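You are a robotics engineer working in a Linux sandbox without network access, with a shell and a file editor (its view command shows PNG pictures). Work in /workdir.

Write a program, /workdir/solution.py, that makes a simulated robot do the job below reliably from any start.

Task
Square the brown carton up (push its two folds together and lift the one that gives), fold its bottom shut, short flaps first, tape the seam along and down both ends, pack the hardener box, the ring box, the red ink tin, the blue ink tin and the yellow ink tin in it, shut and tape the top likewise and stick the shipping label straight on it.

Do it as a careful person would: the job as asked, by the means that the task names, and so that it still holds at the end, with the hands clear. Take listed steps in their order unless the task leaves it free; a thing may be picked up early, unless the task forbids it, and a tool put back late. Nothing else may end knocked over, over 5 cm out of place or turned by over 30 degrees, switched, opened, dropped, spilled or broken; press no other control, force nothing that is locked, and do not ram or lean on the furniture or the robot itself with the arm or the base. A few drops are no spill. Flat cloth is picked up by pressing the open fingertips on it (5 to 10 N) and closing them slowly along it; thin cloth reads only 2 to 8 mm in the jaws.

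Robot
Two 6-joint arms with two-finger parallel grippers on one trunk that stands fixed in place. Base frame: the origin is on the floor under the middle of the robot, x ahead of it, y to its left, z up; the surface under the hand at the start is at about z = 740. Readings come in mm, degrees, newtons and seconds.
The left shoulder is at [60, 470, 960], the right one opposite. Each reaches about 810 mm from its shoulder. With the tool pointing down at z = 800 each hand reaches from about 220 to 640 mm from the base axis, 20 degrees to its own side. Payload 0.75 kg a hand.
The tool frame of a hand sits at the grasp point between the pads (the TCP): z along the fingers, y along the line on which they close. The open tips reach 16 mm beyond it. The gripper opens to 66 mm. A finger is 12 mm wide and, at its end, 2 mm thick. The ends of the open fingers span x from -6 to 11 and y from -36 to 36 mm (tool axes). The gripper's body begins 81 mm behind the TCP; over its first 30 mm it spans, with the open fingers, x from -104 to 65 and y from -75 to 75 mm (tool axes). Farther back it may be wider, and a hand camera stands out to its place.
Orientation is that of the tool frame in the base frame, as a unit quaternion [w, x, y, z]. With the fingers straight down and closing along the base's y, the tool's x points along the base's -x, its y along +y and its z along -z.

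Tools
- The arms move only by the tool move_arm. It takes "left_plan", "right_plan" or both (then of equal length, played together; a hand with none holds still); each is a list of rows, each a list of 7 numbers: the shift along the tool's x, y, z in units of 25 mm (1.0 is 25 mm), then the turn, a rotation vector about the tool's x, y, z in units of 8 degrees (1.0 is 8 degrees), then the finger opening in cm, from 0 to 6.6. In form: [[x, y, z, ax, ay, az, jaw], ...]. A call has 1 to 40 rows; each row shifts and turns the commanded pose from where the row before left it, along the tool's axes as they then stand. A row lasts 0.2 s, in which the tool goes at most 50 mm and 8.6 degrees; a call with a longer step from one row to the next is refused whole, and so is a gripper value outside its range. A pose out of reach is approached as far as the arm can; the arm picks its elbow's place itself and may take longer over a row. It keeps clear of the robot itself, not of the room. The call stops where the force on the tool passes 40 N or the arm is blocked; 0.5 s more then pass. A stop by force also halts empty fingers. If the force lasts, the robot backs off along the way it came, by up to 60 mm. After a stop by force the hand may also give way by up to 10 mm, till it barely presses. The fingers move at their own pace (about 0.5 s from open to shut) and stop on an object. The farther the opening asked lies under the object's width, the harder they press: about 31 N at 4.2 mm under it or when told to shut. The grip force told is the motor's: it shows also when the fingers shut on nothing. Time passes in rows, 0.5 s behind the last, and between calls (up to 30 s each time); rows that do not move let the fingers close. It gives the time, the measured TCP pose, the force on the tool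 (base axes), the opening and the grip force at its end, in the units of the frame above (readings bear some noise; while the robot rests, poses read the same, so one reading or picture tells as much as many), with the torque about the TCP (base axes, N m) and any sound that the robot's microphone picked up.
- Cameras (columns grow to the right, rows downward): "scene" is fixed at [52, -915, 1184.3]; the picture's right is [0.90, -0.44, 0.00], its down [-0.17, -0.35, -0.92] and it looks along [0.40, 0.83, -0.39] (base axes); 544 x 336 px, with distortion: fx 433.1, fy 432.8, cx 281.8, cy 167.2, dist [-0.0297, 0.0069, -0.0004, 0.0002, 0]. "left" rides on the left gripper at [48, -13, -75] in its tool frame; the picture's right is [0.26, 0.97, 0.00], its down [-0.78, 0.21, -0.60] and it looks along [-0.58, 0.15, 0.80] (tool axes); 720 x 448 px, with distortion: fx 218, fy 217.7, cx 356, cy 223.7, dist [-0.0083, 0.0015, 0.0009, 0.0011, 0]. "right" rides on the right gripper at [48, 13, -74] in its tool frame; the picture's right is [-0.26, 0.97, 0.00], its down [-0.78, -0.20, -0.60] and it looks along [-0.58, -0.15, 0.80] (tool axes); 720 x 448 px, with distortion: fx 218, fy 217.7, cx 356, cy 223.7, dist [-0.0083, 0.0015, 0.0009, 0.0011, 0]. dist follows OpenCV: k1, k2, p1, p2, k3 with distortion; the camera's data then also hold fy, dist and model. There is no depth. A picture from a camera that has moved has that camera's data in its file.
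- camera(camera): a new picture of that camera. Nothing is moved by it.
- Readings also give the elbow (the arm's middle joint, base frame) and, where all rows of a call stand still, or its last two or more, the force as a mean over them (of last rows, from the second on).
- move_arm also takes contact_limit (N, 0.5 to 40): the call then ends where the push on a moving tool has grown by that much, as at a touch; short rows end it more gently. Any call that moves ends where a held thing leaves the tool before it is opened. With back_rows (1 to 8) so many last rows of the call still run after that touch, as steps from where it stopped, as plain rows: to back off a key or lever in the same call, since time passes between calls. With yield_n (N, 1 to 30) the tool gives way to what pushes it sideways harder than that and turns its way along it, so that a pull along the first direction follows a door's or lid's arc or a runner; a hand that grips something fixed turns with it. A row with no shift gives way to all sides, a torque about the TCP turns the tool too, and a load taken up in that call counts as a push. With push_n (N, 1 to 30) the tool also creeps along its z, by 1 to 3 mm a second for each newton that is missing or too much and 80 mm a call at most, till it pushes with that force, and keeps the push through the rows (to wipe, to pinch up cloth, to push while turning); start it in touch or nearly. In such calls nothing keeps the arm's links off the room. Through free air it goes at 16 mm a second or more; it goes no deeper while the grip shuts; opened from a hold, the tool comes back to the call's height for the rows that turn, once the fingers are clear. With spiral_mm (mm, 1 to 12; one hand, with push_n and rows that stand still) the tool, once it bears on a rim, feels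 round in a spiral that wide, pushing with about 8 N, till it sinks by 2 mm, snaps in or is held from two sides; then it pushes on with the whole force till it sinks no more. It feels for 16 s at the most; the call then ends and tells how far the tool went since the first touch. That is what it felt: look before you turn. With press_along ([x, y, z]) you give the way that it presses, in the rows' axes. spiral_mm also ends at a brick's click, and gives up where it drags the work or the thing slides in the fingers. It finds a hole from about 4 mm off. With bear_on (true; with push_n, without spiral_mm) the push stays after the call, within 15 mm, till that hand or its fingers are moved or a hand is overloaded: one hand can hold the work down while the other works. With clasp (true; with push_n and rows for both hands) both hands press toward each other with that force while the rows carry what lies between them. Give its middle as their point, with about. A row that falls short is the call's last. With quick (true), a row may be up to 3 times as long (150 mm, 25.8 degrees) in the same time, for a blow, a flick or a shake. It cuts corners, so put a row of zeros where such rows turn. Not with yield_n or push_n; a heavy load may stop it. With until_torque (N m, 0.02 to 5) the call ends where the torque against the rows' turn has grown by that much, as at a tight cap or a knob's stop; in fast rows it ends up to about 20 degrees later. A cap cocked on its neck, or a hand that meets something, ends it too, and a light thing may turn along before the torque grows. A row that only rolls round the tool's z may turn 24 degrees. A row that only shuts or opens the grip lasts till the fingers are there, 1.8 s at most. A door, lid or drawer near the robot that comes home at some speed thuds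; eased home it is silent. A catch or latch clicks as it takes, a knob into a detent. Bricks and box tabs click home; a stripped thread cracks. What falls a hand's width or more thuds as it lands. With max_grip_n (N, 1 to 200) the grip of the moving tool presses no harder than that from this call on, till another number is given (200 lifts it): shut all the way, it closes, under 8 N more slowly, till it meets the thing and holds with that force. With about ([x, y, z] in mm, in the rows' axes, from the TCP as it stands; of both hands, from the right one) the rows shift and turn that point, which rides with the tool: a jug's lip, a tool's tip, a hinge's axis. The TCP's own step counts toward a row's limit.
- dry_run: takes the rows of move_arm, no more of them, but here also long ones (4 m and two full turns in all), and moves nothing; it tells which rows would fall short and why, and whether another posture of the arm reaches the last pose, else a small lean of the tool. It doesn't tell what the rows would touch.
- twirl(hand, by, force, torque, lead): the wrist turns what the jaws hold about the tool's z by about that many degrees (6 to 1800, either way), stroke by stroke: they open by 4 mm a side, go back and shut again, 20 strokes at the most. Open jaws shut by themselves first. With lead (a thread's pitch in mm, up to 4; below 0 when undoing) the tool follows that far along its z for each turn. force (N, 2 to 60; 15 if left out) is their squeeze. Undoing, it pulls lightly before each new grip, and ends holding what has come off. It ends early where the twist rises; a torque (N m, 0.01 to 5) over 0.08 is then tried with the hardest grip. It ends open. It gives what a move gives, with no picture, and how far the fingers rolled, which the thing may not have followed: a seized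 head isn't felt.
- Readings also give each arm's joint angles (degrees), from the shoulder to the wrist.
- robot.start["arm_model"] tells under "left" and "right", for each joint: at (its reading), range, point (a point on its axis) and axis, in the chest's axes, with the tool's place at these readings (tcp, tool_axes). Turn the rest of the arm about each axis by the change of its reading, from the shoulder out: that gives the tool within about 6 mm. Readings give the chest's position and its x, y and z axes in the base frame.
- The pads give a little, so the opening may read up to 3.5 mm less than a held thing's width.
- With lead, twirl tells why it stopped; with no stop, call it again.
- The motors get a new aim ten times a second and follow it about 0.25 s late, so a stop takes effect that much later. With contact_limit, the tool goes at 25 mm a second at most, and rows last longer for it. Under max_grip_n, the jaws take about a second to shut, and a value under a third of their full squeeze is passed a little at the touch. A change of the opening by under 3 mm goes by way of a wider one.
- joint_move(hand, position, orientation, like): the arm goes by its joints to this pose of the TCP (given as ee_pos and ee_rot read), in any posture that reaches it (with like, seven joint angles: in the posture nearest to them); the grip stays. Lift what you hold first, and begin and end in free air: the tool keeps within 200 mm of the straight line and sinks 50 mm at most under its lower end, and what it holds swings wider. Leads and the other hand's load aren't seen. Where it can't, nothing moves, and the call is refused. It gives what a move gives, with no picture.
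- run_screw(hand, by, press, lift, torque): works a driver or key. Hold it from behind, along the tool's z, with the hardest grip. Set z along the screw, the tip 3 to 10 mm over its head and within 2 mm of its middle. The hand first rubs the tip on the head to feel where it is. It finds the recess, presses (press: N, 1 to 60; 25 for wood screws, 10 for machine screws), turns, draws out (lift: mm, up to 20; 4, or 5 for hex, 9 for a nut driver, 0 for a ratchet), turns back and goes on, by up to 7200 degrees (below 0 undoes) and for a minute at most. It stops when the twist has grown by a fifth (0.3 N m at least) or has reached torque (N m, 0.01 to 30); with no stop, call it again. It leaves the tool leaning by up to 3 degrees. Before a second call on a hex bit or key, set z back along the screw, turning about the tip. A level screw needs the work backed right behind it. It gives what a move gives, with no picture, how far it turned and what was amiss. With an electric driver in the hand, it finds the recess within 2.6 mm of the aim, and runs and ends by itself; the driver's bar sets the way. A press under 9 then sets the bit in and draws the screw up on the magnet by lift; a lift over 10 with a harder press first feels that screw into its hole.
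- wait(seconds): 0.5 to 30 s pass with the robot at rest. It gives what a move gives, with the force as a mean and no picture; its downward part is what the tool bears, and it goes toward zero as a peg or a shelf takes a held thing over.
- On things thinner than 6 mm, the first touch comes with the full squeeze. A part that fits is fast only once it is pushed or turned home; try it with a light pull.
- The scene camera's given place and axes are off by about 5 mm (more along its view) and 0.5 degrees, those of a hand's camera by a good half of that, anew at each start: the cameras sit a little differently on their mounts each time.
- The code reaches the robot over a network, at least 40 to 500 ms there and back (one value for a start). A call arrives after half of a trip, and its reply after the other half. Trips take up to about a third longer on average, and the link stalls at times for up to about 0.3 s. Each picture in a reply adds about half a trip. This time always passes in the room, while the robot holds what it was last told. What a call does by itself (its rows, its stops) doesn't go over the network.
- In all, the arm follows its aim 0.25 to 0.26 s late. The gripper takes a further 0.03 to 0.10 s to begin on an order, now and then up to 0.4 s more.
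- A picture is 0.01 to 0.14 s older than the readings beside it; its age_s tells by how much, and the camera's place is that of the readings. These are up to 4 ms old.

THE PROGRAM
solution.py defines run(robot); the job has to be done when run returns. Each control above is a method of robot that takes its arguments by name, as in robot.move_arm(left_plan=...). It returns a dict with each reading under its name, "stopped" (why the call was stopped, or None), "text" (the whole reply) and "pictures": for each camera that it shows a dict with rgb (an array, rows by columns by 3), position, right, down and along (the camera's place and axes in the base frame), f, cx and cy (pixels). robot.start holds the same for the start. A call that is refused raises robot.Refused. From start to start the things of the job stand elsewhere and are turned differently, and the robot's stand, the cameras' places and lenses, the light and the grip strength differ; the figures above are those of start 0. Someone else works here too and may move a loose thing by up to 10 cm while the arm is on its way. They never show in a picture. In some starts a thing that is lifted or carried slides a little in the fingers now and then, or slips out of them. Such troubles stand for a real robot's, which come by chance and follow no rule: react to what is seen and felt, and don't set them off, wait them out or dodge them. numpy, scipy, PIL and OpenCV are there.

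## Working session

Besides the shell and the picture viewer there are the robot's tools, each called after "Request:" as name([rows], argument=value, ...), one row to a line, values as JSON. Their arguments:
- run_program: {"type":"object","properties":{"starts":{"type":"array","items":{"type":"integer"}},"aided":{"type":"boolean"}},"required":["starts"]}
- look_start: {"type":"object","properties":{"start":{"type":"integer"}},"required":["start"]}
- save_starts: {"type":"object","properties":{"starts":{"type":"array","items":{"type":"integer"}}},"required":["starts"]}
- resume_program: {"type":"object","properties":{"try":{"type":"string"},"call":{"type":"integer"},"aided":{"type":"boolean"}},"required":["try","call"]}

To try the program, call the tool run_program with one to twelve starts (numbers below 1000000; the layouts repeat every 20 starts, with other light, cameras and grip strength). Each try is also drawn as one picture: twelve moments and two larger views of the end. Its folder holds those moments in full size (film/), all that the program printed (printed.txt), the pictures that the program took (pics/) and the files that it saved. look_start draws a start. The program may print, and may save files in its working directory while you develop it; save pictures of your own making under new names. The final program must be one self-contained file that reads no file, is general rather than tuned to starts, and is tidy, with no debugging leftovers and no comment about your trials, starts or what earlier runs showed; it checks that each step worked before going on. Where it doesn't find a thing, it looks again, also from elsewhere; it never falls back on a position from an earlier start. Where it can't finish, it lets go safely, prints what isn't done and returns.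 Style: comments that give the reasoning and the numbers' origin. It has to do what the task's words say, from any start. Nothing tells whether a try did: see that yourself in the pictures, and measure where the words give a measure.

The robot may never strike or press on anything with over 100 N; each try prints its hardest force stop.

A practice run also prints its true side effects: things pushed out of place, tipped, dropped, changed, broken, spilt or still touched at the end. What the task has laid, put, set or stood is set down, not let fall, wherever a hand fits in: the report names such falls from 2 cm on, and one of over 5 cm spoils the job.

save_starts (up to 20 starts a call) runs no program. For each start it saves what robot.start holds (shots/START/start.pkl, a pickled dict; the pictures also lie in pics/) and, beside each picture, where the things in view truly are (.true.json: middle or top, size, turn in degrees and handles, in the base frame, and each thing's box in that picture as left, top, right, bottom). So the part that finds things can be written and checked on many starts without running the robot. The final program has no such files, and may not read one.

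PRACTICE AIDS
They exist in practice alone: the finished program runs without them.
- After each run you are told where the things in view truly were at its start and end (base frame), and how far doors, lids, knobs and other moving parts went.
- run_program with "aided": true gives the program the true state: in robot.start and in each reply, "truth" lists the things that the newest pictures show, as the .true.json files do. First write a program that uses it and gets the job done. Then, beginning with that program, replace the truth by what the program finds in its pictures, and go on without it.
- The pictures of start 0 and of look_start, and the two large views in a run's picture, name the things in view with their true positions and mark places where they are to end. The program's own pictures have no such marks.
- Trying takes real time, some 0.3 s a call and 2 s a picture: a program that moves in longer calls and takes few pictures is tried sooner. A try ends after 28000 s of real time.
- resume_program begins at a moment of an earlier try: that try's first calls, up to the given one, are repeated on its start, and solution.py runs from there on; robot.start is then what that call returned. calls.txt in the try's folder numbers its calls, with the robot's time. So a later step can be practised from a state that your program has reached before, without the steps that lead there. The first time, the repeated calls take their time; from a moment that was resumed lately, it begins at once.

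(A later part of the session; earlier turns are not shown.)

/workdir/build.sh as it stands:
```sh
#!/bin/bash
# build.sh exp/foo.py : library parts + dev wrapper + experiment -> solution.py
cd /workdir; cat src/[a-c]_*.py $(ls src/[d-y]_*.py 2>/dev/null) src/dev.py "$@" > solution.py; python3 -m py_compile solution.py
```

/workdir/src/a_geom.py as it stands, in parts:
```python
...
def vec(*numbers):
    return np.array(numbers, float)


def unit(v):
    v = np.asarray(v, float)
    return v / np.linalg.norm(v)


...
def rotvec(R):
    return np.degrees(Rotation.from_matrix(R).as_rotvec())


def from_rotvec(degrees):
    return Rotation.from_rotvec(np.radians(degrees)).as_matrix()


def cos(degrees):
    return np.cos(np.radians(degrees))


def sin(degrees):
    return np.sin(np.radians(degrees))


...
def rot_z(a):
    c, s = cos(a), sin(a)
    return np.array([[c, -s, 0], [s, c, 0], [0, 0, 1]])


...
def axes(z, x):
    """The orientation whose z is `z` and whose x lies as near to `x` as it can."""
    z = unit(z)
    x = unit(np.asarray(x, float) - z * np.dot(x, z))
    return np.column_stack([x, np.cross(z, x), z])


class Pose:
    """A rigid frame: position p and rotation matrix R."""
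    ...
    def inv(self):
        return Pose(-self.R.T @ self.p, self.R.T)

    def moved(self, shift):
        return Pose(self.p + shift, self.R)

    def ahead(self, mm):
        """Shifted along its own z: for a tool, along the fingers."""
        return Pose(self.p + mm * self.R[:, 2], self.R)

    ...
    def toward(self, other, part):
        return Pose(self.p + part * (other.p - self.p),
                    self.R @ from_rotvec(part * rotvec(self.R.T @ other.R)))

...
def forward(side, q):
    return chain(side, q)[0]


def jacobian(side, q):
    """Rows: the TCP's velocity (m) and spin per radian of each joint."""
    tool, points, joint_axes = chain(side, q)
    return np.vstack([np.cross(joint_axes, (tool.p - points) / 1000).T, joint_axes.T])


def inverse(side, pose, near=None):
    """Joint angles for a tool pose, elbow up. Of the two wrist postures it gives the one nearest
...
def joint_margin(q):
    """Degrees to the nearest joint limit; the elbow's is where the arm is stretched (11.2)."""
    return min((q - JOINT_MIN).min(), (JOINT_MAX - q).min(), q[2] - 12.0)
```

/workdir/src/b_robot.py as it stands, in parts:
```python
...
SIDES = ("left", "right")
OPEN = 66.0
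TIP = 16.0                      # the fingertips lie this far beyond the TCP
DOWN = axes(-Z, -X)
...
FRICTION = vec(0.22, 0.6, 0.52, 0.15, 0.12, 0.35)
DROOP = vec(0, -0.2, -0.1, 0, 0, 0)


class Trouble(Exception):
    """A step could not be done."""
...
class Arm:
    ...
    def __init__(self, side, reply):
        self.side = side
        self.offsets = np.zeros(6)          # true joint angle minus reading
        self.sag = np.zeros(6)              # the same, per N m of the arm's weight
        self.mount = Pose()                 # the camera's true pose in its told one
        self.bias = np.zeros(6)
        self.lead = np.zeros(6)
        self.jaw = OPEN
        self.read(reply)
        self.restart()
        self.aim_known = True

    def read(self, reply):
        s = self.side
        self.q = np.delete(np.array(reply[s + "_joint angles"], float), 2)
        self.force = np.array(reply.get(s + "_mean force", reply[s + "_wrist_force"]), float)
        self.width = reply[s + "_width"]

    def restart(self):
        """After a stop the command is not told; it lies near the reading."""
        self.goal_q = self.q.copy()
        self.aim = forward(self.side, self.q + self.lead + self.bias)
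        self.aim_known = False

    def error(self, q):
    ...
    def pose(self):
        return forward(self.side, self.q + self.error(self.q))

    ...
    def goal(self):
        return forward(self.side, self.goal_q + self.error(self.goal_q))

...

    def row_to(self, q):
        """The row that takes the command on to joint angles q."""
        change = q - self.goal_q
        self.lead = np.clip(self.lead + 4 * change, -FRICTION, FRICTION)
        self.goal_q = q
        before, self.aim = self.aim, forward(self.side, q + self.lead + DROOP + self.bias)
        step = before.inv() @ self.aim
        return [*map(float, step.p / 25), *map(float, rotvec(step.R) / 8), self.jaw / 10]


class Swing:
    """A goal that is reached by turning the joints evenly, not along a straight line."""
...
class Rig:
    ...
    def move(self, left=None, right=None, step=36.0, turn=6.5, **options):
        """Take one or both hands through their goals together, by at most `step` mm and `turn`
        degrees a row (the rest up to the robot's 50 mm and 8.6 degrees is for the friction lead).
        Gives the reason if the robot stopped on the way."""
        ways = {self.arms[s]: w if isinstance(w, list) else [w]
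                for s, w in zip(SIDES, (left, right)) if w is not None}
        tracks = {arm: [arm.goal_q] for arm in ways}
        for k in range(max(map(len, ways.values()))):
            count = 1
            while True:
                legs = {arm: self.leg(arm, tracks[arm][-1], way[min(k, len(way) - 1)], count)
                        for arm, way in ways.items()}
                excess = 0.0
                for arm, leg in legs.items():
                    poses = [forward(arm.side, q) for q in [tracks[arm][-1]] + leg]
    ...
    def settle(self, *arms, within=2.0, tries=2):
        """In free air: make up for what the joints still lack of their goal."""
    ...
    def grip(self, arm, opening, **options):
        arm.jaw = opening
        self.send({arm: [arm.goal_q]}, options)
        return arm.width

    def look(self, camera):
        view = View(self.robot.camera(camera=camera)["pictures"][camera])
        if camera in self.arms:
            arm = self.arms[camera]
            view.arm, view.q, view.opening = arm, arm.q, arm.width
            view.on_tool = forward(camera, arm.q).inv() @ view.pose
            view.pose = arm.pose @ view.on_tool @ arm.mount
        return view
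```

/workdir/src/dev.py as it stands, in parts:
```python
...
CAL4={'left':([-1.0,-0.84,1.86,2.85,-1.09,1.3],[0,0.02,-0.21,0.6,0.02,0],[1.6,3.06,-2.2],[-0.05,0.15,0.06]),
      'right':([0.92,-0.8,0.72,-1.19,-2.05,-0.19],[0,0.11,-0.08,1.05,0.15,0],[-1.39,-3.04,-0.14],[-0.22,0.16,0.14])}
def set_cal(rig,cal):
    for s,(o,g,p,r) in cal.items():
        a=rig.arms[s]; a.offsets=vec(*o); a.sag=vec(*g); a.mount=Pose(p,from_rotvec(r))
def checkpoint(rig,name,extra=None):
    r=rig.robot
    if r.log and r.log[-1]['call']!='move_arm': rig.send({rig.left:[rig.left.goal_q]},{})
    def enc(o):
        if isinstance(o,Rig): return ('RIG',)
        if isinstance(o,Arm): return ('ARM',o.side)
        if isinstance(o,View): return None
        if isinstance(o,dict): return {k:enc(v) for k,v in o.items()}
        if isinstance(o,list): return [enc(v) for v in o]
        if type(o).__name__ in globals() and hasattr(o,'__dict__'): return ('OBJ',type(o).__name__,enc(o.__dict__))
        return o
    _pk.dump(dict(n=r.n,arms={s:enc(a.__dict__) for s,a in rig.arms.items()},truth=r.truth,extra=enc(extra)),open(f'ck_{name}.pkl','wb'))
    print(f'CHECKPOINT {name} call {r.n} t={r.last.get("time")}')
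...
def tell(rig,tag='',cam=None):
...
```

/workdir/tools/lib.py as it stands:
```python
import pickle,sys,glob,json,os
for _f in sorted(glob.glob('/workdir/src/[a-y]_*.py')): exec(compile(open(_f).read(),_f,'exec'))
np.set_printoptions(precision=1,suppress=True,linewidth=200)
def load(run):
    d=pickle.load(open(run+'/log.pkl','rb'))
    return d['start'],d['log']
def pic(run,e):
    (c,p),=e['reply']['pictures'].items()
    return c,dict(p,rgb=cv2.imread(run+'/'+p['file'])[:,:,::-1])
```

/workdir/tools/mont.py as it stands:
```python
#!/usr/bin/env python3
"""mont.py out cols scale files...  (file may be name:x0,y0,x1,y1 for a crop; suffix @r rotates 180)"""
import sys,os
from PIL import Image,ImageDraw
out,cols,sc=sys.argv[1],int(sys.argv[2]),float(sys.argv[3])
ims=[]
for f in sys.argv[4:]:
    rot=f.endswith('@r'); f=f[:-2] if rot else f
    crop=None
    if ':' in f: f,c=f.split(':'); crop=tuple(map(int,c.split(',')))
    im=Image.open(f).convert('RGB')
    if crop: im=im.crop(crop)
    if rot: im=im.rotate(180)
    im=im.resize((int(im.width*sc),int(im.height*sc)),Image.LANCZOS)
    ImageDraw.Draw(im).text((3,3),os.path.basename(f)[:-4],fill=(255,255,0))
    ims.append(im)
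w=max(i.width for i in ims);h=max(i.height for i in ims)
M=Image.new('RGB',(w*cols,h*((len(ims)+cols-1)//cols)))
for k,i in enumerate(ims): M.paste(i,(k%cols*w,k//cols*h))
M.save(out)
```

Request:
run_program(starts=[4], aided=true)

```text
start 4: the program ran to its end; ended at 41 s after 40 calls; force stops 0; side effects: sp label is still touched; picture: runs/006_start4/film.png
truly, at the start (base frame, mm): brown carton middle [380.0, -120.0, 742.0], turned -90.0 degrees; hardener box middle [410.0, 270.0, 756.0], turned -79.0 degrees; brown carton inside top [335.0, -120.0, 823.0], turned -90.0 degrees; ring box middle [417.0, 52.0, 752.0], turned -160.0 degrees; ink tin middle [311.0, 64.0, 760.0], turned -128.0 degrees; ink tin middle [278.0, 140.0, 760.0], turned -2.0 degrees; ink tin middle [495.0, 233.0, 760.0], turned 157.0 degrees; shipping label middle [520.0, 110.0, 815.0], turned -90.0 degrees; brown carton left bottom flap middle [293.0, -90.0, 748.0], turned to 0.0 degrees (shut 90.0, open 0.0); brown carton left wall middle [380.0, -90.0, 748.0], turned to 2.0 degrees (shut 90.0, open 0.0); brown carton front bottom flap middle [289.0, -120.0, 742.0], turned to 0.0 degrees (shut 90.0, open 0.0); brown carton left top flap middle [467.0, -90.0, 748.0], turned to 0.0 degrees (shut 90.0, open 0.0); brown carton back bottom flap middle [289.0, -280.0, 751.0], turned to 0.0 degrees (shut 90.0, open 0.0); brown carton front top flap middle [471.0, -120.0, 742.0], turned to 0.0 degrees (shut 90.0, open 0.0); brown carton back wall middle [380.0, -280.0, 751.0], turned to 178.0 degrees (shut 90.0, open 0.0); brown carton right bottom flap middle [293.0, -310.0, 745.0], turned to -0.0 degrees (shut 90.0, open 0.0)
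truly, at the end (base frame, mm): brown carton middle [419.0, -64.0, 742.0], turned -89.0 degrees; hardener box middle [410.0, 270.0, 756.0], turned -79.0 degrees; brown carton inside top [375.0, -65.0, 824.0], turned -89.0 degrees; ring box middle [424.0, 90.0, 752.0], turned -156.0 degrees; ink tin middle [313.0, 76.0, 760.0], turned -123.0 degrees; ink tin middle [278.0, 140.0, 760.0], turned -2.0 degrees; ink tin middle [495.0, 233.0, 760.0], turned 157.0 degrees; shipping label middle [526.0, 112.0, 841.0], turned -83.0 degrees; brown carton left wall middle [419.0, -34.0, 748.0], turned to 2.0 degrees (shut 90.0, open 0.0); brown carton left top flap middle [506.0, -32.0, 748.0], turned to 0.3 degrees (shut 90.0, open 0.0); brown carton left bottom flap middle [331.0, -36.0, 748.0], turned to 0.4 degrees (shut 90.0, open 0.0); label feeder middle [546.0, 110.0, 777.0], turned -90.0 degrees; brown carton front top flap middle [511.0, -62.0, 742.0], turned to 0.0 degrees (shut 90.0, open 0.0); brown carton front bottom flap middle [328.0, -66.0, 742.0], turned to -0.0 degrees (shut 90.0, open 0.0); brown carton right bottom flap middle [335.0, -256.0, 745.0], turned to -0.1 degrees (shut 90.0, open 0.0); brown carton right wall middle [423.0, -254.0, 745.0], turned to 2.0 degrees (shut 90.0, open 0.0)
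truly, parts that move: brown carton left bottom flap turns from 90 (shut) to 0 (open) degrees: 0 at the start, 0 to 0.4 on the way, 0.4 at the end; brown carton left wall turns from 90 (shut) to 0 (open) degrees: 2 at the start, 2 to 2.2 on the way, 2 at the end; brown carton front bottom flap turns from 90 (shut) to 0 (open) degrees: 0 at the start, 0 to 0 on the way, -0 at the end; brown carton left top flap turns from 90 (shut) to 0 (open) degrees: 0 at the start, 0 to 0.3 on the way, 0.3 at the end; brown carton back bottom flap turns from 90 (shut) to 0 (open) degrees: 0 at the start, 0 to 0 on the way, 0 at the end; brown carton front top flap turns from 90 (shut) to 0 (open) degrees: 0 at the start, 0 to 0 on the way, 0 at the end; brown carton back wall turns from 90 (shut) to 0 (open) degrees: 178 at the start, 177.8 to 178 on the way, 177.8 at the end; brown carton right bottom flap turns from 90 (shut) to 0 (open) degrees: -0 at the start, -0.1 to -0 on the way, -0.1 at the end
[10] hover: L err[ 1.2 -0.7 -0.6] F[1. 0. 1.] w66 R err[-1.9  3.3  0. ] F[0. 0. 2.] w66 | C[380, -120, 742]? y-90 t0 W 2/2 B 0 -0 0? 0 T 0 -0 0? 0?
[14] settled: L err[ 0.8 -0.3 -1.9] F[-1. -0.  1.] w66 R err[-1.6  0.2 -0.3] F[ 4.  1. -3.] w66 | C[380, -120, 742] y-90 t0 W 2/2 B 0 -0 0? 0? T 0 -0 0? 0?
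[18] down: L err[ 1.5 -2.5  3.2] F[-4.  6.  6.] w66 R err[-3.7 -0.2  0.7] F[-4. -1. 10.] w66 | C[380, -120, 742] y-90 t0 W 2/2 B 0 -0 0? 0? T 0 -0 0? 0?
CHECKPOINT down call 19 t=21.0
[22] push: L err[ 1.5 -3.   3.7] F[-2.  5.  5.] w66 R err[ 0.6 -2.1  0.8] F[-3. -1. -0.] w66 | C[381, -113, 743] y-90 t0 W 2/2 B 0 -0 0? 0? T 0 -0 0? 0?
[24] a6: L err[ 1.7 -3.2  3.3] F[-3.  5.  6.] w66 R err[ 0.6 -4.7  0.8] F[ 0. -3. -3.] w66 | C[382, -113, 746] y-90 t2 W 2/2 B 0 -0 0? 0? T 0 -0 0? 0?
[26] a15: L err[ 1.4 -3.1  3.2] F[-5.  6.  6.] w66 R err[  3.  -10.9   0.4] F[-1. -7. -3.] w66 | C[382, -113, 753] y-90 t5 W 2/2 B 0 -0 0? 0? T 0 -0 0? 0?
[28] a30: L err[ 2.9 -0.9  3. ] F[-4.  9. 10.] w66 R err[  5.4 -22.2   0.7] F[ -2. -13.  -1.] w66 | C[384, -110, 763] y-90 t10 W 2/2 B 0 -0 -0 0? T 0 -0 0? 0?
[30] a50: L err[8.1 4.3 2.7] F[-4. 12. 14.] w66 R err[ 12.7 -43.    1.6] F[ -2. -24.   4.] w66 | C[389, -102, 773] y-90 t16 W 2/2 B 0 -0 -0 0? T 0 -0 0? 0?
[31] stopped: stopped in row 6 (right hand): the arm was blocked (hand on something outside); the commanded pose is now the measured one
[32] a70: L err[14.7 10.4  3.7] F[ 2. -1. -1.] w66 R err[0. 0. 0.] F[ 1. -1.  1.] w66 | C[397, -94, 778] y-89 t19 W 2/2 B 0 -0 -0 0? T 0 -0 0? 0?
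[33] stopped: stopped in row 12 (right hand): the arm was blocked (hand on something outside); the commanded pose is now the measured one
[34] a88: L err[28.8 27.7  4. ] F[ 2. -1.  0.] w66 R err[0. 0. 0.] F[ 3. -0. -0.] w66 | C[409, -78, 779] y-90 t20 W 2/2 B 0 -0 -0 0? T 0 -0 0? 0?
[35] stopped: stopped in row 13 (right hand): the arm was blocked (hand on something outside); the commanded pose is now the measured one
[36] a100: L err[40.9 48.2  3.2] F[-0. -0.  3.] w65 R err[0. 0. 0.] F[ 1. -1. -1.] w66 | C[420, -56, 781] y-91 t21 W 2/2 B 0 -0 -0? 0? T 0 -0 0? 0?
CHECKPOINT up call 37 t=38.7
[40] back: L err[40.9 48.   3. ] F[-0. -1.  2.] w66 R err[-1.  -5.2  2.7] F[ 4.  1. -0.] w66 | C[419, -64, 742] y-89 t0 W 2/2 B 0 -0 -0 0? T 0 -0? 0 0?
```

```bash
cd /workdir; P=runs/006_start4; tools/mont.py tmp/m.png 3 0.72 $P/c002_right.png $P/c004_right.png $P/c006_right.png $P/c007_left.png $P/c016_left.png $P/c017_right.png $P/c018_scene.png $P/c026_scene.png $P/c030_scene.png
```

```text
(no output)
```

View /workdir/tmp/m.png

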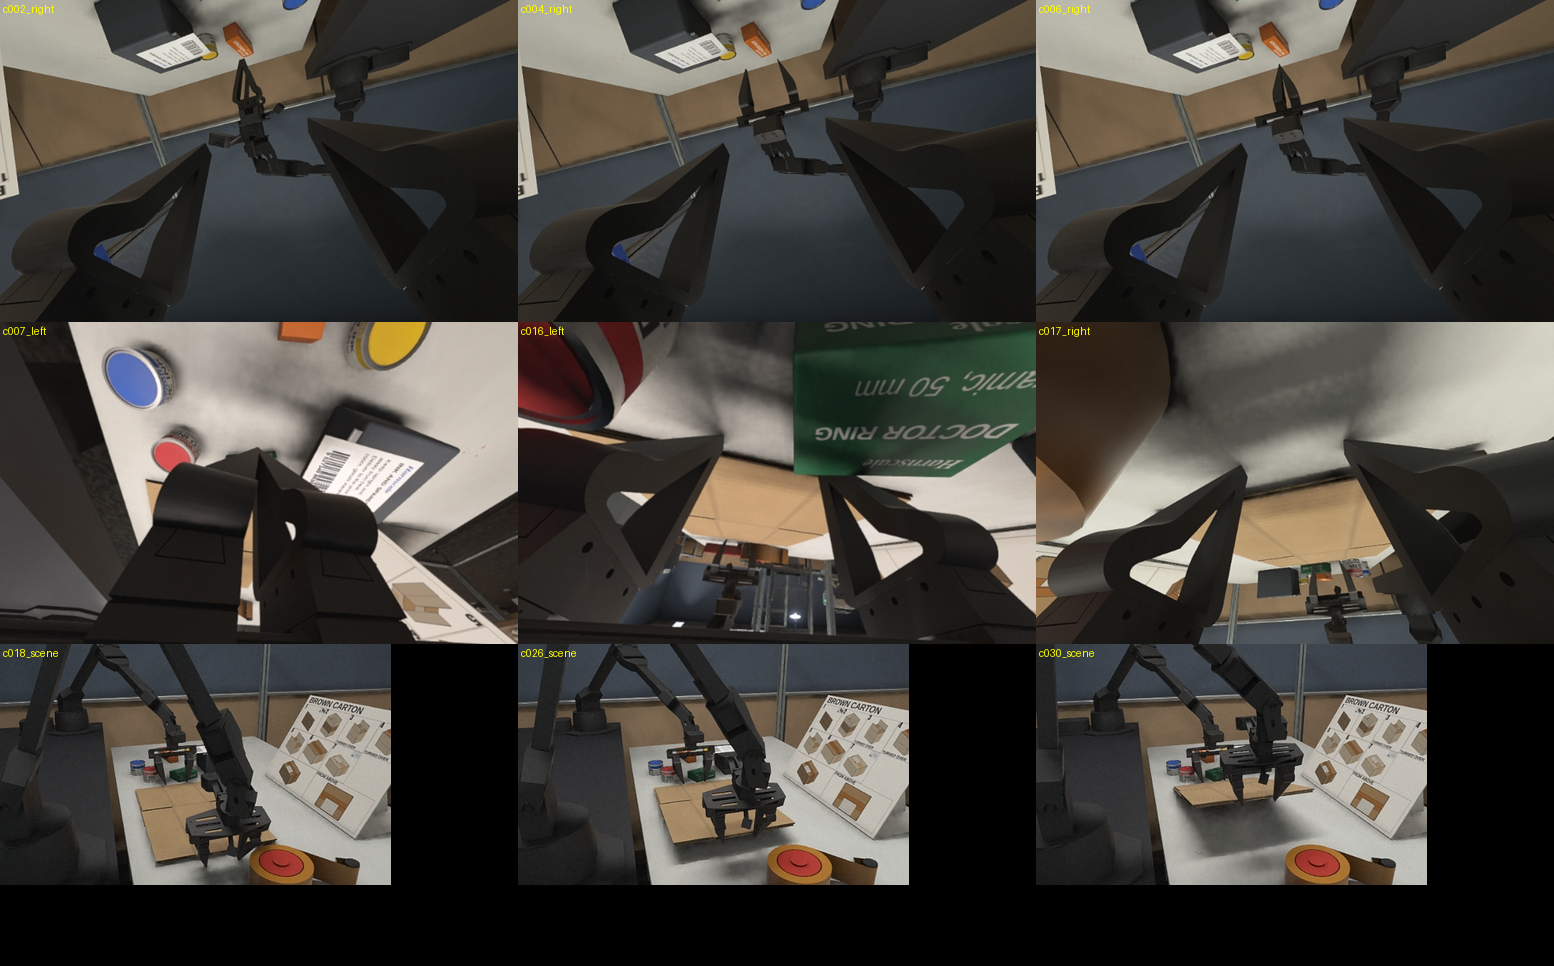

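```bash
cd /workdir; cat > exp/e4.py <<'E'

def tip(p,R): return Pose(p,R).ahead(-TIP)
def main(rig,st):
    set_cal(rig,CAL4); L,R=rig.left,rig.right
    # close-ups of the left fingers
    cam=axes([0,1,-0.25],-Z)
    rig.move(left=Swing(Pose([400,70,900],DOWN)),right=Swing(Pose([385,-60,985],cam)))
    rig.move(left=Pose([400,25,900],DOWN),right=Pose([385,-90,985],cam)); rig.look('right')
    rig.move(left=Swing(Pose([400,0,900],rot_z(90)@DOWN))); rig.look('right')
    rig.grip(L,0); rig.look('right'); rig.grip(L,66)
    rig.move(left=Swing(Pose([400,130,900],rot_z(-90)@DOWN)),right=Swing(Pose([385,-300,985],DOWN)))
    for al,ar in ((25,0),(17,0),(33,0),(25,10)):
        t=rig.robot.truth['brown carton']; C=Pose([*t['centre'][:2],740],rot_z(t['yaw'])); u=C.R[:,0]
        RL=axes(-Z*cos(al)+u*sin(al),-u); RR=axes(-Z*cos(ar)-u*sin(ar),u)
        pl=C@vec(-122,0,0); pr=C@vec(288,0,0)
        rig.move(left=Swing(tip(pl+Z*50,RL)),right=Swing(tip(pr+Z*50,RR)))
        rig.move(left=tip(pl+Z*25,RL),right=tip(pr+Z*25,RR),step=15); rig.settle(L,R)
        rig.move(left=tip(pl-Z*3,RL),right=tip(pr+Z*2,RR),step=6)
        for d,h in ((15,2),(30,2),(42,2),(42,14)):
            s=rig.move(left=tip(C@vec(-117+d,0,-3),RL),right=tip(C@vec(277-d,0,h),RR),step=6); tell(rig,f'{al},{ar} d{d} h{h}','scene')
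            if s or rig.robot.truth['brown carton left wall']['now']>6: break
        if rig.robot.truth['brown carton left wall']['now']>6:
            checkpoint(rig,'open'); return
        rig.move(left=tip(pl,RL),right=tip(pr+Z*2,RR),step=10)
        rig.move(left=tip(pl+Z*40,RL),right=tip(pr+Z*40,RR)); rig.look('scene')
E
./build.sh exp/e4.py
```

```text
(no output)
```

Request:
run_program(starts=[4], aided=true)

```text
start 4: the program ran to its end; ended at 68 s after 59 calls; force stops 3, the hardest at 41 N; side effects: none; picture: runs/007_start4/film.png
truly, at the start (base frame, mm): brown carton middle [380.0, -120.0, 742.0], turned -90.0 degrees; hardener box middle [410.0, 270.0, 756.0], turned -79.0 degrees; brown carton inside top [335.0, -120.0, 823.0], turned -90.0 degrees; ring box middle [417.0, 52.0, 752.0], turned -160.0 degrees; ink tin middle [311.0, 64.0, 760.0], turned -128.0 degrees; ink tin middle [278.0, 140.0, 760.0], turned -2.0 degrees; ink tin middle [495.0, 233.0, 760.0], turned 157.0 degrees; shipping label middle [520.0, 110.0, 815.0], turned -90.0 degrees; brown carton left bottom flap middle [293.0, -90.0, 748.0], turned to 0.0 degrees (shut 90.0, open 0.0); brown carton left wall middle [380.0, -90.0, 748.0], turned to 2.0 degrees (shut 90.0, open 0.0); brown carton front bottom flap middle [289.0, -120.0, 742.0], turned to 0.0 degrees (shut 90.0, open 0.0); brown carton left top flap middle [467.0, -90.0, 748.0], turned to 0.0 degrees (shut 90.0, open 0.0); brown carton back bottom flap middle [289.0, -280.0, 751.0], turned to 0.0 degrees (shut 90.0, open 0.0); brown carton front top flap middle [471.0, -120.0, 742.0], turned to 0.0 degrees (shut 90.0, open 0.0); brown carton back wall middle [380.0, -280.0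, 751.0], turned to 178.0 degrees (shut 90.0, open 0.0); brown carton right bottom flap middle [293.0, -310.0, 745.0], turned to -0.0 degrees (shut 90.0, open 0.0)
truly, at the end (base frame, mm): brown carton middle [407.0, -129.0, 742.0], turned -94.0 degrees; hardener box middle [410.0, 270.0, 756.0], turned -79.0 degrees; brown carton inside top [362.0, -127.0, 823.0], turned -94.0 degrees; ring box middle [415.0, 57.0, 752.0], turned -162.0 degrees; ink tin middle [311.0, 64.0, 760.0], turned -128.0 degrees; ink tin middle [278.0, 140.0, 760.0], turned -2.0 degrees; ink tin middle [495.0, 233.0, 760.0], turned 157.0 degrees; shipping label middle [520.0, 110.0, 815.0], turned -90.0 degrees; brown carton left wall middle [409.0, -99.0, 748.0], turned to 2.0 degrees (shut 90.0, open 0.0); red tape gun middle [409.0, -526.0, 769.0], turned 10.0 degrees; brown carton right wall middle [395.0, -319.0, 745.0], turned to 2.0 degrees (shut 90.0, open 0.0); brown carton left bottom flap middle [322.0, -94.0, 748.0], turned to 0.0 degrees (shut 90.0, open 0.0); brown carton right bottom flap middle [308.0, -314.0, 745.0], turned to 0.2 degrees (shut 90.0, open 0.0); brown carton back wall middle [397.0, -289.0, 751.0], turned to 178.0 degrees (shut 90.0, open 0.0); brown carton left top flap middle [496.0, -105.0, 748.0], turned to -0.1 degrees (shut 90.0, open 0.0); brown carton right top flap middle [482.0, -325.0, 745.0], turned to 0.3 degrees (shut 90.0, open 0.0)
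truly, parts that move: brown carton left bottom flap turns from 90 (shut) to 0 (open) degrees: 0 at the start, 0 to 0 on the way, 0 at the end; brown carton left wall turns from 90 (shut) to 0 (open) degrees: 2 at the start, 2 to 5.5 on the way, 2 at the end; brown carton front bottom flap turns from 90 (shut) to 0 (open) degrees: 0 at the start, 0 to 0 on the way, 0 at the end; brown carton left top flap turns from 90 (shut) to 0 (open) degrees: 0 at the start, -0.1 to 0 on the way, -0.1 at the end; brown carton back bottom flap turns from 90 (shut) to 0 (open) degrees: 0 at the start, 0 to 0 on the way, 0 at the end; brown carton front top flap turns from 90 (shut) to 0 (open) degrees: 0 at the start, 0 to 0 on the way, 0 at the end; brown carton back wall turns from 90 (shut) to 0 (open) degrees: 178 at the start, 174.5 to 178 on the way, 178 at the end; brown carton right bottom flap turns from 90 (shut) to 0 (open) degrees: -0 at the start, -0 to 0.2 on the way, 0.2 at the end
[15] 25,0 d15 h2: L err[10.8  8.6  6.8] F[-9. 19. 16.] w66 R err[  2.3 -14.4  -0. ] F[ -4. -10.   2.] w66 | C[383, -121, 742] y-91 t0 W 2/2 B 0 -0 0? 0? T 0 0 0? 0?
[16] stopped: stopped in row 3 (left hand): the force on the tool passed its limit at 41 N (the readings are from after the stop); the commanded pose is now the measured one
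[17] 25,0 d30 h2: L err[0. 0. 0.] F[1. 0. 4.] w65 R err[0. 0. 0.] F[ 2. -1. -1.] w66 | C[384, -122, 742] y-91 t0 W 2/2 B 0 -0 0? 0? T 0 0 0? 0?
[26] 17,0 d15 h2: L err[7.7 9.5 5.2] F[-10.  20.  15.] w66 R err[  2.7 -12.1   0.9] F[ -4. -10.   5.] w66 | C[387, -122, 742] y-91 t0 W 2/2 B 0 -0 0? 0? T -0 0 0? 0?
[27] stopped: stopped in row 3 (left hand): the force on the tool passed its limit at 40 N (the readings are from after the stop); the commanded pose is now the measured one
[28] 17,0 d30 h2: L err[0. 0. 0.] F[ 1. -1.  4.] w66 R err[0. 0. 0.] F[ 1. -0.  2.] w66 | C[393, -125, 742] y-92 t0 W 2/2 B 0 -0 0? 0? T -0 0 0? 0?
[38] 33,0 d15 h2: L err[11.   8.2  7.8] F[-8. 20. 16.] w66 R err[ -0.9 -13.7   0.3] F[ -5. -11.   5.] w66 | C[396, -126, 742] y-93 t0 W 2/2 B 0 -0 0? 0? T -0 0 0? 0?
[39] stopped: stopped in row 3 (left hand): the force on the tool passed its limit at 40 N (the readings are from after the stop); the commanded pose is now the measured one
[40] 33,0 d30 h2: L err[0. 0. 0.] F[2. 0. 3.] w66 R err[0. 0. 0.] F[1. 1. 3.] w66 | C[402, -129, 742] y-93 t0 W 2/2 B 0 0 0? 0? T -0 0 0? 0?
[50] 25,10 d15 h2: L err[13.5  8.3  7.1] F[-7. 17. 12.] w66 R err[  0.7 -10.2  -0.7] F[-5. -7.  4.] w66 | C[405, -129, 742] y-94 t0 W 2/2 B 0 0 0? 0? T -0 0 0? 0?
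[52] 25,10 d30 h2: L err[29.6 22.7  6.8] F[-5. 22. 13.] w66 R err[  2.8 -26.   -0.5] F[ -7. -18.   6.] w66 | C[416, -132, 742] y-96 t0 W 2/2 B 0 0 0? 0 T -0 0? 0? 0?
[54] 25,10 d42 h2: L err[38.4 34.4  5.9] F[-10.  31.  19.] w66 R err[  5.  -38.6  -0.3] F[-10. -26.  12.] w66 | C[423, -132, 742] y-97 t0 W 2/2 B 0 0 0? 0 T -0 0? 0? 0?
[56] 25,10 d42 h14: L err[38.6 33.7  7.4] F[-11.  33.  20.] w66 R err[  5.3 -38.3  -2.6] F[ -3. -25.  -1.] w66 | C[423, -132, 742] y-97 t0 W 6/6 B 0 0 0? 0? T -0 0 0? 0?
```

```bash
cd /workdir; P=runs/007_start4; python3 - <<'E'
import cv2,numpy as np
for n in ('003','005','007'):
    im=cv2.imread(f'/workdir/runs/007_start4/c{n}_right.png'); cv2.imwrite(f'/workdir/tmp/g{n}.png',(255*(im/255.)**0.55).astype(np.uint8))
E
tools/mont.py tmp/m.png 3 1.5 tmp/g003.png:180,0,530,330@r tmp/g005.png:180,0,530,330@r tmp/g007.png:180,0,530,330@r $P/c054_scene.png:100,80,450,336 $P/c056_scene.png:100,80,450,336
```

```text
(no output)
```

View /workdir/tmp/m.png

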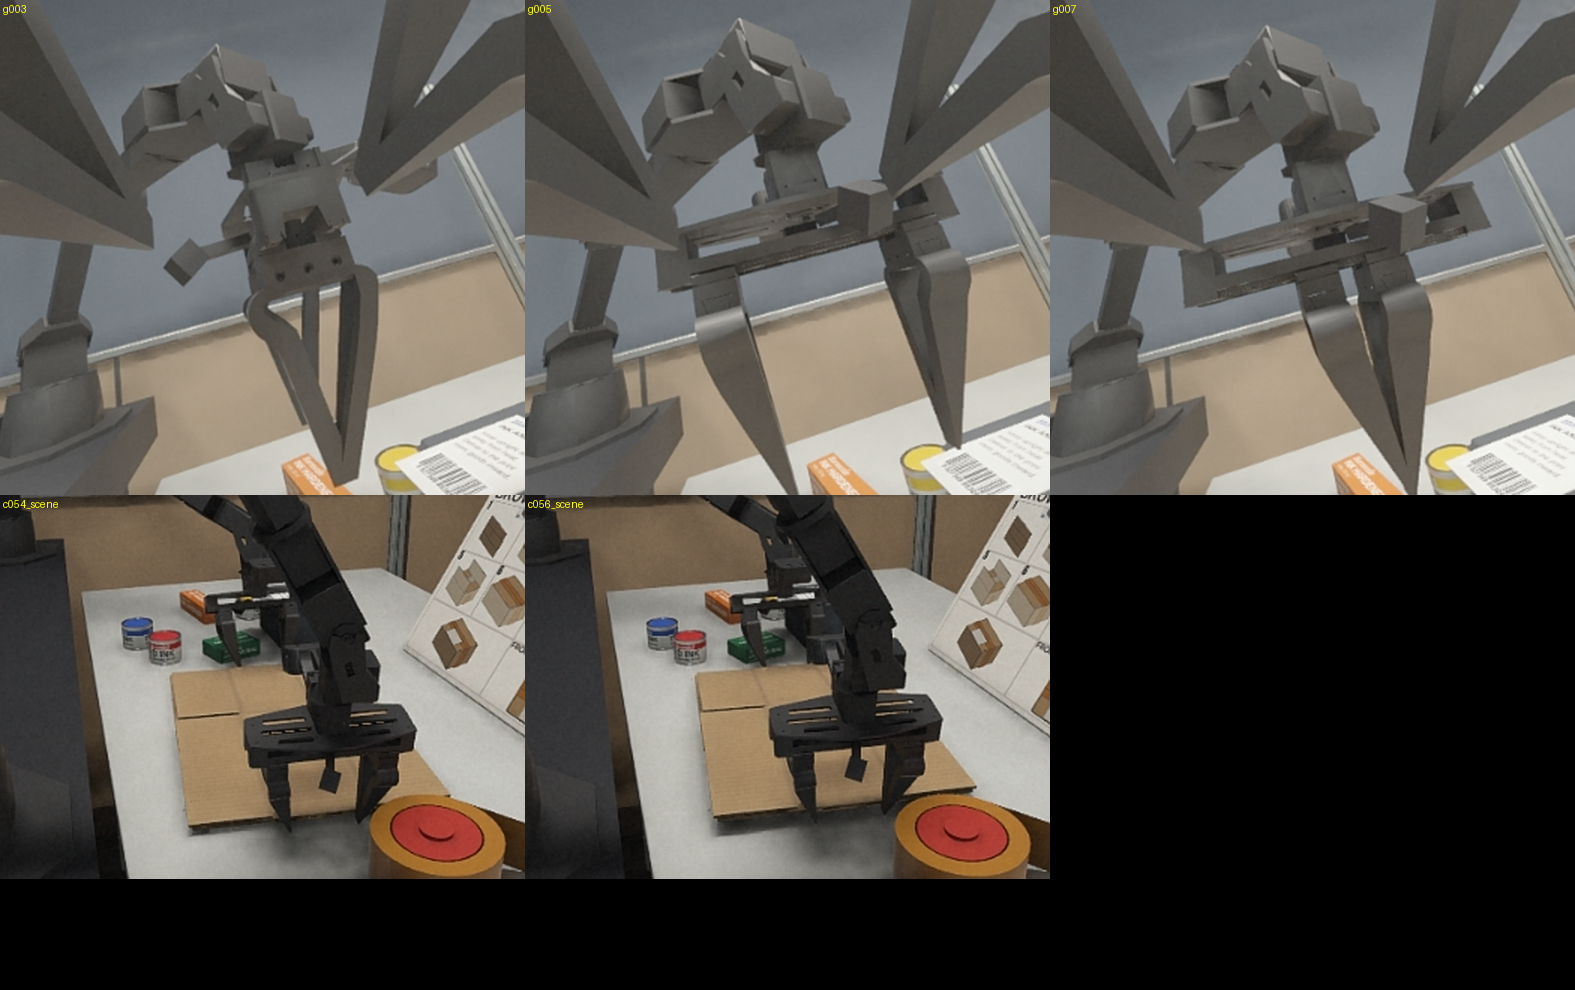

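```bash
cd /workdir; cat >> tools/lib.py <<'E'
def aims(st,L):
    """yield (entry, {side:(q,q_aim)}) for the move calls of a whole (not resumed) run"""
    A={s:forward(s,np.delete(st[s+'_joint angles'],2)) for s in SIDES}
    for e in L:
        if e['call']!='move_arm': continue
        r=e['reply'];o={}
        for s in SIDES:
            q=np.delete(r[s+'_joint angles'],2)
            for row in e['kw'].get(s+'_plan',[]): A[s]=A[s]@Pose(vec(*row[:3])*25,from_rotvec(vec(*row[3:6])*8))
            if r['stopped']: A[s]=forward(s,q)
            o[s]=(q,inverse(s,A[s],q))
        yield e,o
E
cat > tmp/k4.py <<'E'
exec(open('tools/lib.py').read())
np.set_printoptions(precision=2)
A=[];B=[]
for run in sys.argv[1:]:
    for e,o in aims(*load(run)):
        if e['reply']['stopped']: continue
        for s,(q,qa) in o.items():
            w=np.r_[e['reply'][s+'_wrist_force'],e['reply'][s+'_torque']]
            if np.linalg.norm(w[:3])>11:
                tau=-jacobian(s,q).T@w; A.append(qa-q-DROOP);B.append(tau)
                if np.linalg.norm(w[:3])>19: print(e['n'],s[0],qa-q-DROOP,tau)
A=np.array(A);B=np.array(B)
print((A*B).sum(0)/(B*B).sum(0))
E
python3 tmp/k4.py runs/006_start4 runs/007_start4
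```

```text
29 r [ 5.88  0.04 -0.76  1.8   0.15  2.54] [ 7.11  0.75 -1.16  3.98 -0.22  0.71]
14 l [ 1.64  1.27 -0.16  0.68 -1.53  0.34] [ 1.61  4.68 -2.52  0.7  -2.93  0.18]
25 l [ 1.38  1.63 -0.91  0.48 -1.39  0.65] [ 1.23  3.63 -3.39  0.58 -4.15  0.43]
37 l [ 1.81  1.9  -1.   -0.18 -0.87  1.03] [ 2.2   4.54 -2.59  0.72 -2.98  0.2 ]
49 l [ 1.49  1.56 -0.48  0.67 -0.77  0.55] [ 2.54  3.37 -2.09  0.75 -2.85  0.21]
51 l [ 3.3   1.9  -1.12  1.36 -0.49  0.51] [ 5.34  3.83 -2.11  1.45 -3.04  0.36]
51 r [ 4.3   0.71 -0.89  0.94 -0.18  1.67] [ 5.27  0.11 -3.04  2.1  -0.96  0.21]
53 l [ 4.56  2.09 -1.44  1.81 -1.44  1.13] [ 6.19  5.02 -3.43  1.83 -4.95  0.57]
53 r [ 6.19  0.83 -1.01  1.71 -0.33  2.09] [ 7.44  1.16 -4.08  3.04 -1.43  0.37]
55 l [ 4.56  1.98 -0.94  1.81 -1.94  1.03] [ 6.24  5.42 -3.68  1.86 -5.42  0.55]
55 r [ 5.97 -0.81 -0.77  1.98 -0.01  1.7 ] [ 7.61 -1.47 -2.54  3.27  0.09  0.45]
[0.78 0.36 0.3  0.51 0.33 3.25]
```

```bash
cd /workdir; python3 - <<'E'
s=open('src/b_robot.py').read()
s=s.replace('''DROOP = vec(0, -0.2, -0.1, 0, 0, 0)
''','''DROOP = vec(0, -0.2, -0.1, 0, 0, 0)
# Degrees that a joint gives per N m (command minus reading against the force, pushing on things).
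COMPLIANCE = vec(0.75, 0.28, 0.25, 0.55, 0.33, 3.0)
''')
s=s.replace('''        self.jaw = OPEN
        self.read(reply)
        self.restart()
        self.aim_known = True
''','''        self.jaw = OPEN
        self.read(reply)
        self.restart()
''')
s=s.replace('''        """After a stop the command is not told; it lies near the reading."""
        self.goal_q = self.q.copy()
        self.aim = forward(self.side, self.q + self.lead + self.bias)
        self.aim_known = False
''','''        """After a stop the robot takes the measured pose as its command."""
        self.goal_q = self.q.copy()
        self.push = np.zeros(3)
        self.aim = forward(self.side, self.q)
''')
s=s.replace('''    def row_to(self, q):
        """The row that takes the command on to joint angles q."""
        change = q - self.goal_q
        self.lead = np.clip(self.lead + 4 * change, -FRICTION, FRICTION)
        self.goal_q = q
        before, self.aim = self.aim, forward(self.side, q + self.lead + DROOP + self.bias)
        step = before.inv() @ self.aim
        return [*map(float, step.p / 25), *map(float, rotvec(step.R) / 8), self.jaw / 10]
''','''    def give(self, q, force, at):
        """How far the joints give when the tool's point `at` pushes with a force."""
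        lever = forward(self.side, q).R @ at / 1000
        return COMPLIANCE * (jacobian(self.side, q).T @ np.r_[force, np.cross(lever, force)])

    def row_to(self, q, push):
        """The row that takes the command on to joint angles q, pushing with a force."""
        self.lead = np.clip(self.lead + 4 * (q - self.goal_q), -FRICTION, FRICTION)
        self.goal_q, self.push = q, push
        ahead = (self.lead + DROOP + self.bias + self.give(q, push, self.touch_point)
                 + self.give(q, self.load * Z, self.load_point))
        step = self.aim.inv() @ forward(self.side, q + ahead)
        step = Pose().toward(step, 1 / max(1, np.linalg.norm(step.p) / 49, np.linalg.norm(rotvec(step.R)) / 8.5))
        self.aim = self.aim @ step
        return [*map(float, step.p / 25), *map(float, rotvec(step.R) / 8), self.jaw / 10]


class Press(Pose):
    """A goal at which the tool also pushes with a force (N, base axes)."""

    def __init__(self, pose, force):
        super().__init__(pose.p, pose.R)
        self.force = np.array(force, float)
''')
s=s.replace('''        self.lead = np.zeros(6)
''','''        self.lead = np.zeros(6)
        self.touch_point = TIP * Z          # where the tool touches the work (tool frame)
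        self.load, self.load_point = 0.0, np.zeros(3)
''')
a=s.index('        tracks = {arm: [arm.goal_q] for arm in ways}'); b=s.index('    def look(self')
s=s[:a]+'''        tracks = {arm: [(arm.goal_q, arm.push)] for arm in ways}
        for k in range(max(map(len, ways.values()))):
            goals = {arm: way[min(k, len(way) - 1)] for arm, way in ways.items()}
            pushes = {arm: getattr(goal, "force", np.zeros(3)) for arm, goal in goals.items()}
            count = int(1 + max(np.linalg.norm(pushes[arm] - tracks[arm][-1][1]) for arm in ways) // 5)
            while True:
                legs = {arm: self.leg(arm, tracks[arm][-1][0], goals[arm], count) for arm in ways}
                excess = 0.0
                for arm, leg in legs.items():
                    poses = [forward(arm.side, q) for q in [tracks[arm][-1][0]] + leg]
                    for a, b in zip(poses, poses[1:]):
                        excess = max(excess, np.linalg.norm(b.p - a.p) / step,
                                     np.linalg.norm(rotvec(a.R.T @ b.R)) / turn)
                if excess <= 1.02:
                    break
                count = max(count + 1, int(count * excess))
            for arm, leg in legs.items():
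                tracks[arm] += zip(leg, np.linspace(tracks[arm][-1][1], pushes[arm], count + 1)[1:])
        for arm, track in tracks.items():
            worst = min((q for q, _ in track[1:]), key=joint_margin)
            if joint_margin(worst) < 0.5:
                raise Trouble(f"the {arm.side} arm does not reach {forward(arm.side, worst).p.round()} ({worst.round()})")
        for first in range(1, len(next(iter(tracks.values()))), 40):
            stopped = self.send({arm: track[first:first + 40] for arm, track in tracks.items()}, options)
            if stopped:
                return stopped
        return None

    def send(self, tracks, options):
        plans = {arm.side + "_plan": [arm.row_to(*row) for row in track] for arm, track in tracks.items()}
        reply = self.robot.move_arm(**plans, **options)
        for arm in self.arms.values():
            arm.read(reply)
        stopped = reply["stopped"] or ("out of reach" if "out of reach" in reply["text"] else None)
        if stopped:
            for arm in self.arms.values():
                arm.restart()
        return stopped

    def stay(self, arm, rows=1, **options):
        return self.send({arm: [(arm.goal_q, arm.push)] * rows}, options)

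    def settle(self, *arms, within=2.0, tries=2):
        """In free air: make up for what the joints still lack of their goal."""
        for _ in range(tries):
            off = [arm for arm in arms if np.linalg.norm(arm.pose.p - arm.goal.p) > within
                   or np.abs(arm.q - arm.goal_q).max() > 0.4 * within]
            if not off:
                return
            tracks = {}
            for arm in off:
                lack = arm.goal_q - arm.q
                arm.bias += 0.6 * np.clip(lack, -4, 4)
                tracks[arm] = [(arm.q + lack / 2, arm.push), (arm.goal_q, arm.push)]
                arm.goal_q = arm.q
            self.send(tracks, {})

    def grip(self, arm, opening, **options):
        arm.jaw = opening
        self.stay(arm, **options)
        return arm.width

'''+s[b:]
open('src/b_robot.py','w').write(s)
s=open('src/dev.py').read()
s=s.replace("rig.send({rig.left:[rig.left.goal_q]},{})","rig.stay(rig.left)")
open('src/dev.py','w').write(s)
E
cat > exp/e5.py <<'E'

def tip(p,R): return Pose(p,R).ahead(-TIP)
def corner(p,R): return Pose(p-R@vec(-6,0,16),R)
def main(rig,st):
    set_cal(rig,CAL4); L,R=rig.left,rig.right
    ang=lambda: rig.robot.truth['brown carton left wall']['now']
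    al,ar=22,8
    t=rig.robot.truth['brown carton']; C=Pose([*t['centre'][:2],740],rot_z(t['yaw'])); u=C.R[:,0]
    RL=axes(-Z*cos(al)+u*sin(al),-u); RR=axes(-Z*cos(ar)-u*sin(ar),u)
    pl=C@vec(-116,0,5); pr=C@vec(280,0,4)
    rig.move(left=Swing(corner(pl+Z*50,RL)),right=Swing(corner(pr+Z*50,RR)))
    rig.move(left=corner(pl+Z*20,RL),right=corner(pr+Z*20,RR),step=15); rig.settle(L,R)
    rig.move(left=corner(pl,RL),right=corner(pr,RR),step=6)
    checkpoint(rig,'down')
    PL=corner(C@vec(-110,0,4.5),RL); PR=corner(C@vec(271,0,4),RR)
    rig.move(left=Press(PL,3*u-Z),right=Press(PR,-3*u),step=4); tell(rig,'touch','scene')
    for F in (10,15,20,25,29):
        rig.move(left=Press(PL,F*u-Z),right=Press(PR,-F*u)); tell(rig,f'F{F}','scene')
        rig.move(right=Press(PR.moved(14*Z),-F*u),step=4); tell(rig,f'  lift','scene')
        if ang()>5: break
        rig.move(right=Press(PR,-F*u),step=4)
    checkpoint(rig,'start')
    for a,F in ((12,F),(20,F*.7),(30,10),(45,8),(60,6),(75,5),(90,5)):
        ar=8+a*0.3; RR=axes(-Z*cos(ar)-u*sin(ar),u)
        h=vec(220+160*cos(a),0,160*sin(a)); d=C.R@unit(h)
        PR=corner(C@(h+vec(-110+1+3.5*sin(a),0,3.5-5)),RR)
        rig.move(left=Press(PL,F*u*(d@u)-Z),right=Press(PR,-F*d),step=8); tell(rig,f'a{a}','scene')
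    checkpoint(rig,'up')
    rig.move(right=PR.moved(u*50),step=8); tell(rig,'back','scene right')
E
./build.sh exp/e5.py
```

```text
(no output)
```

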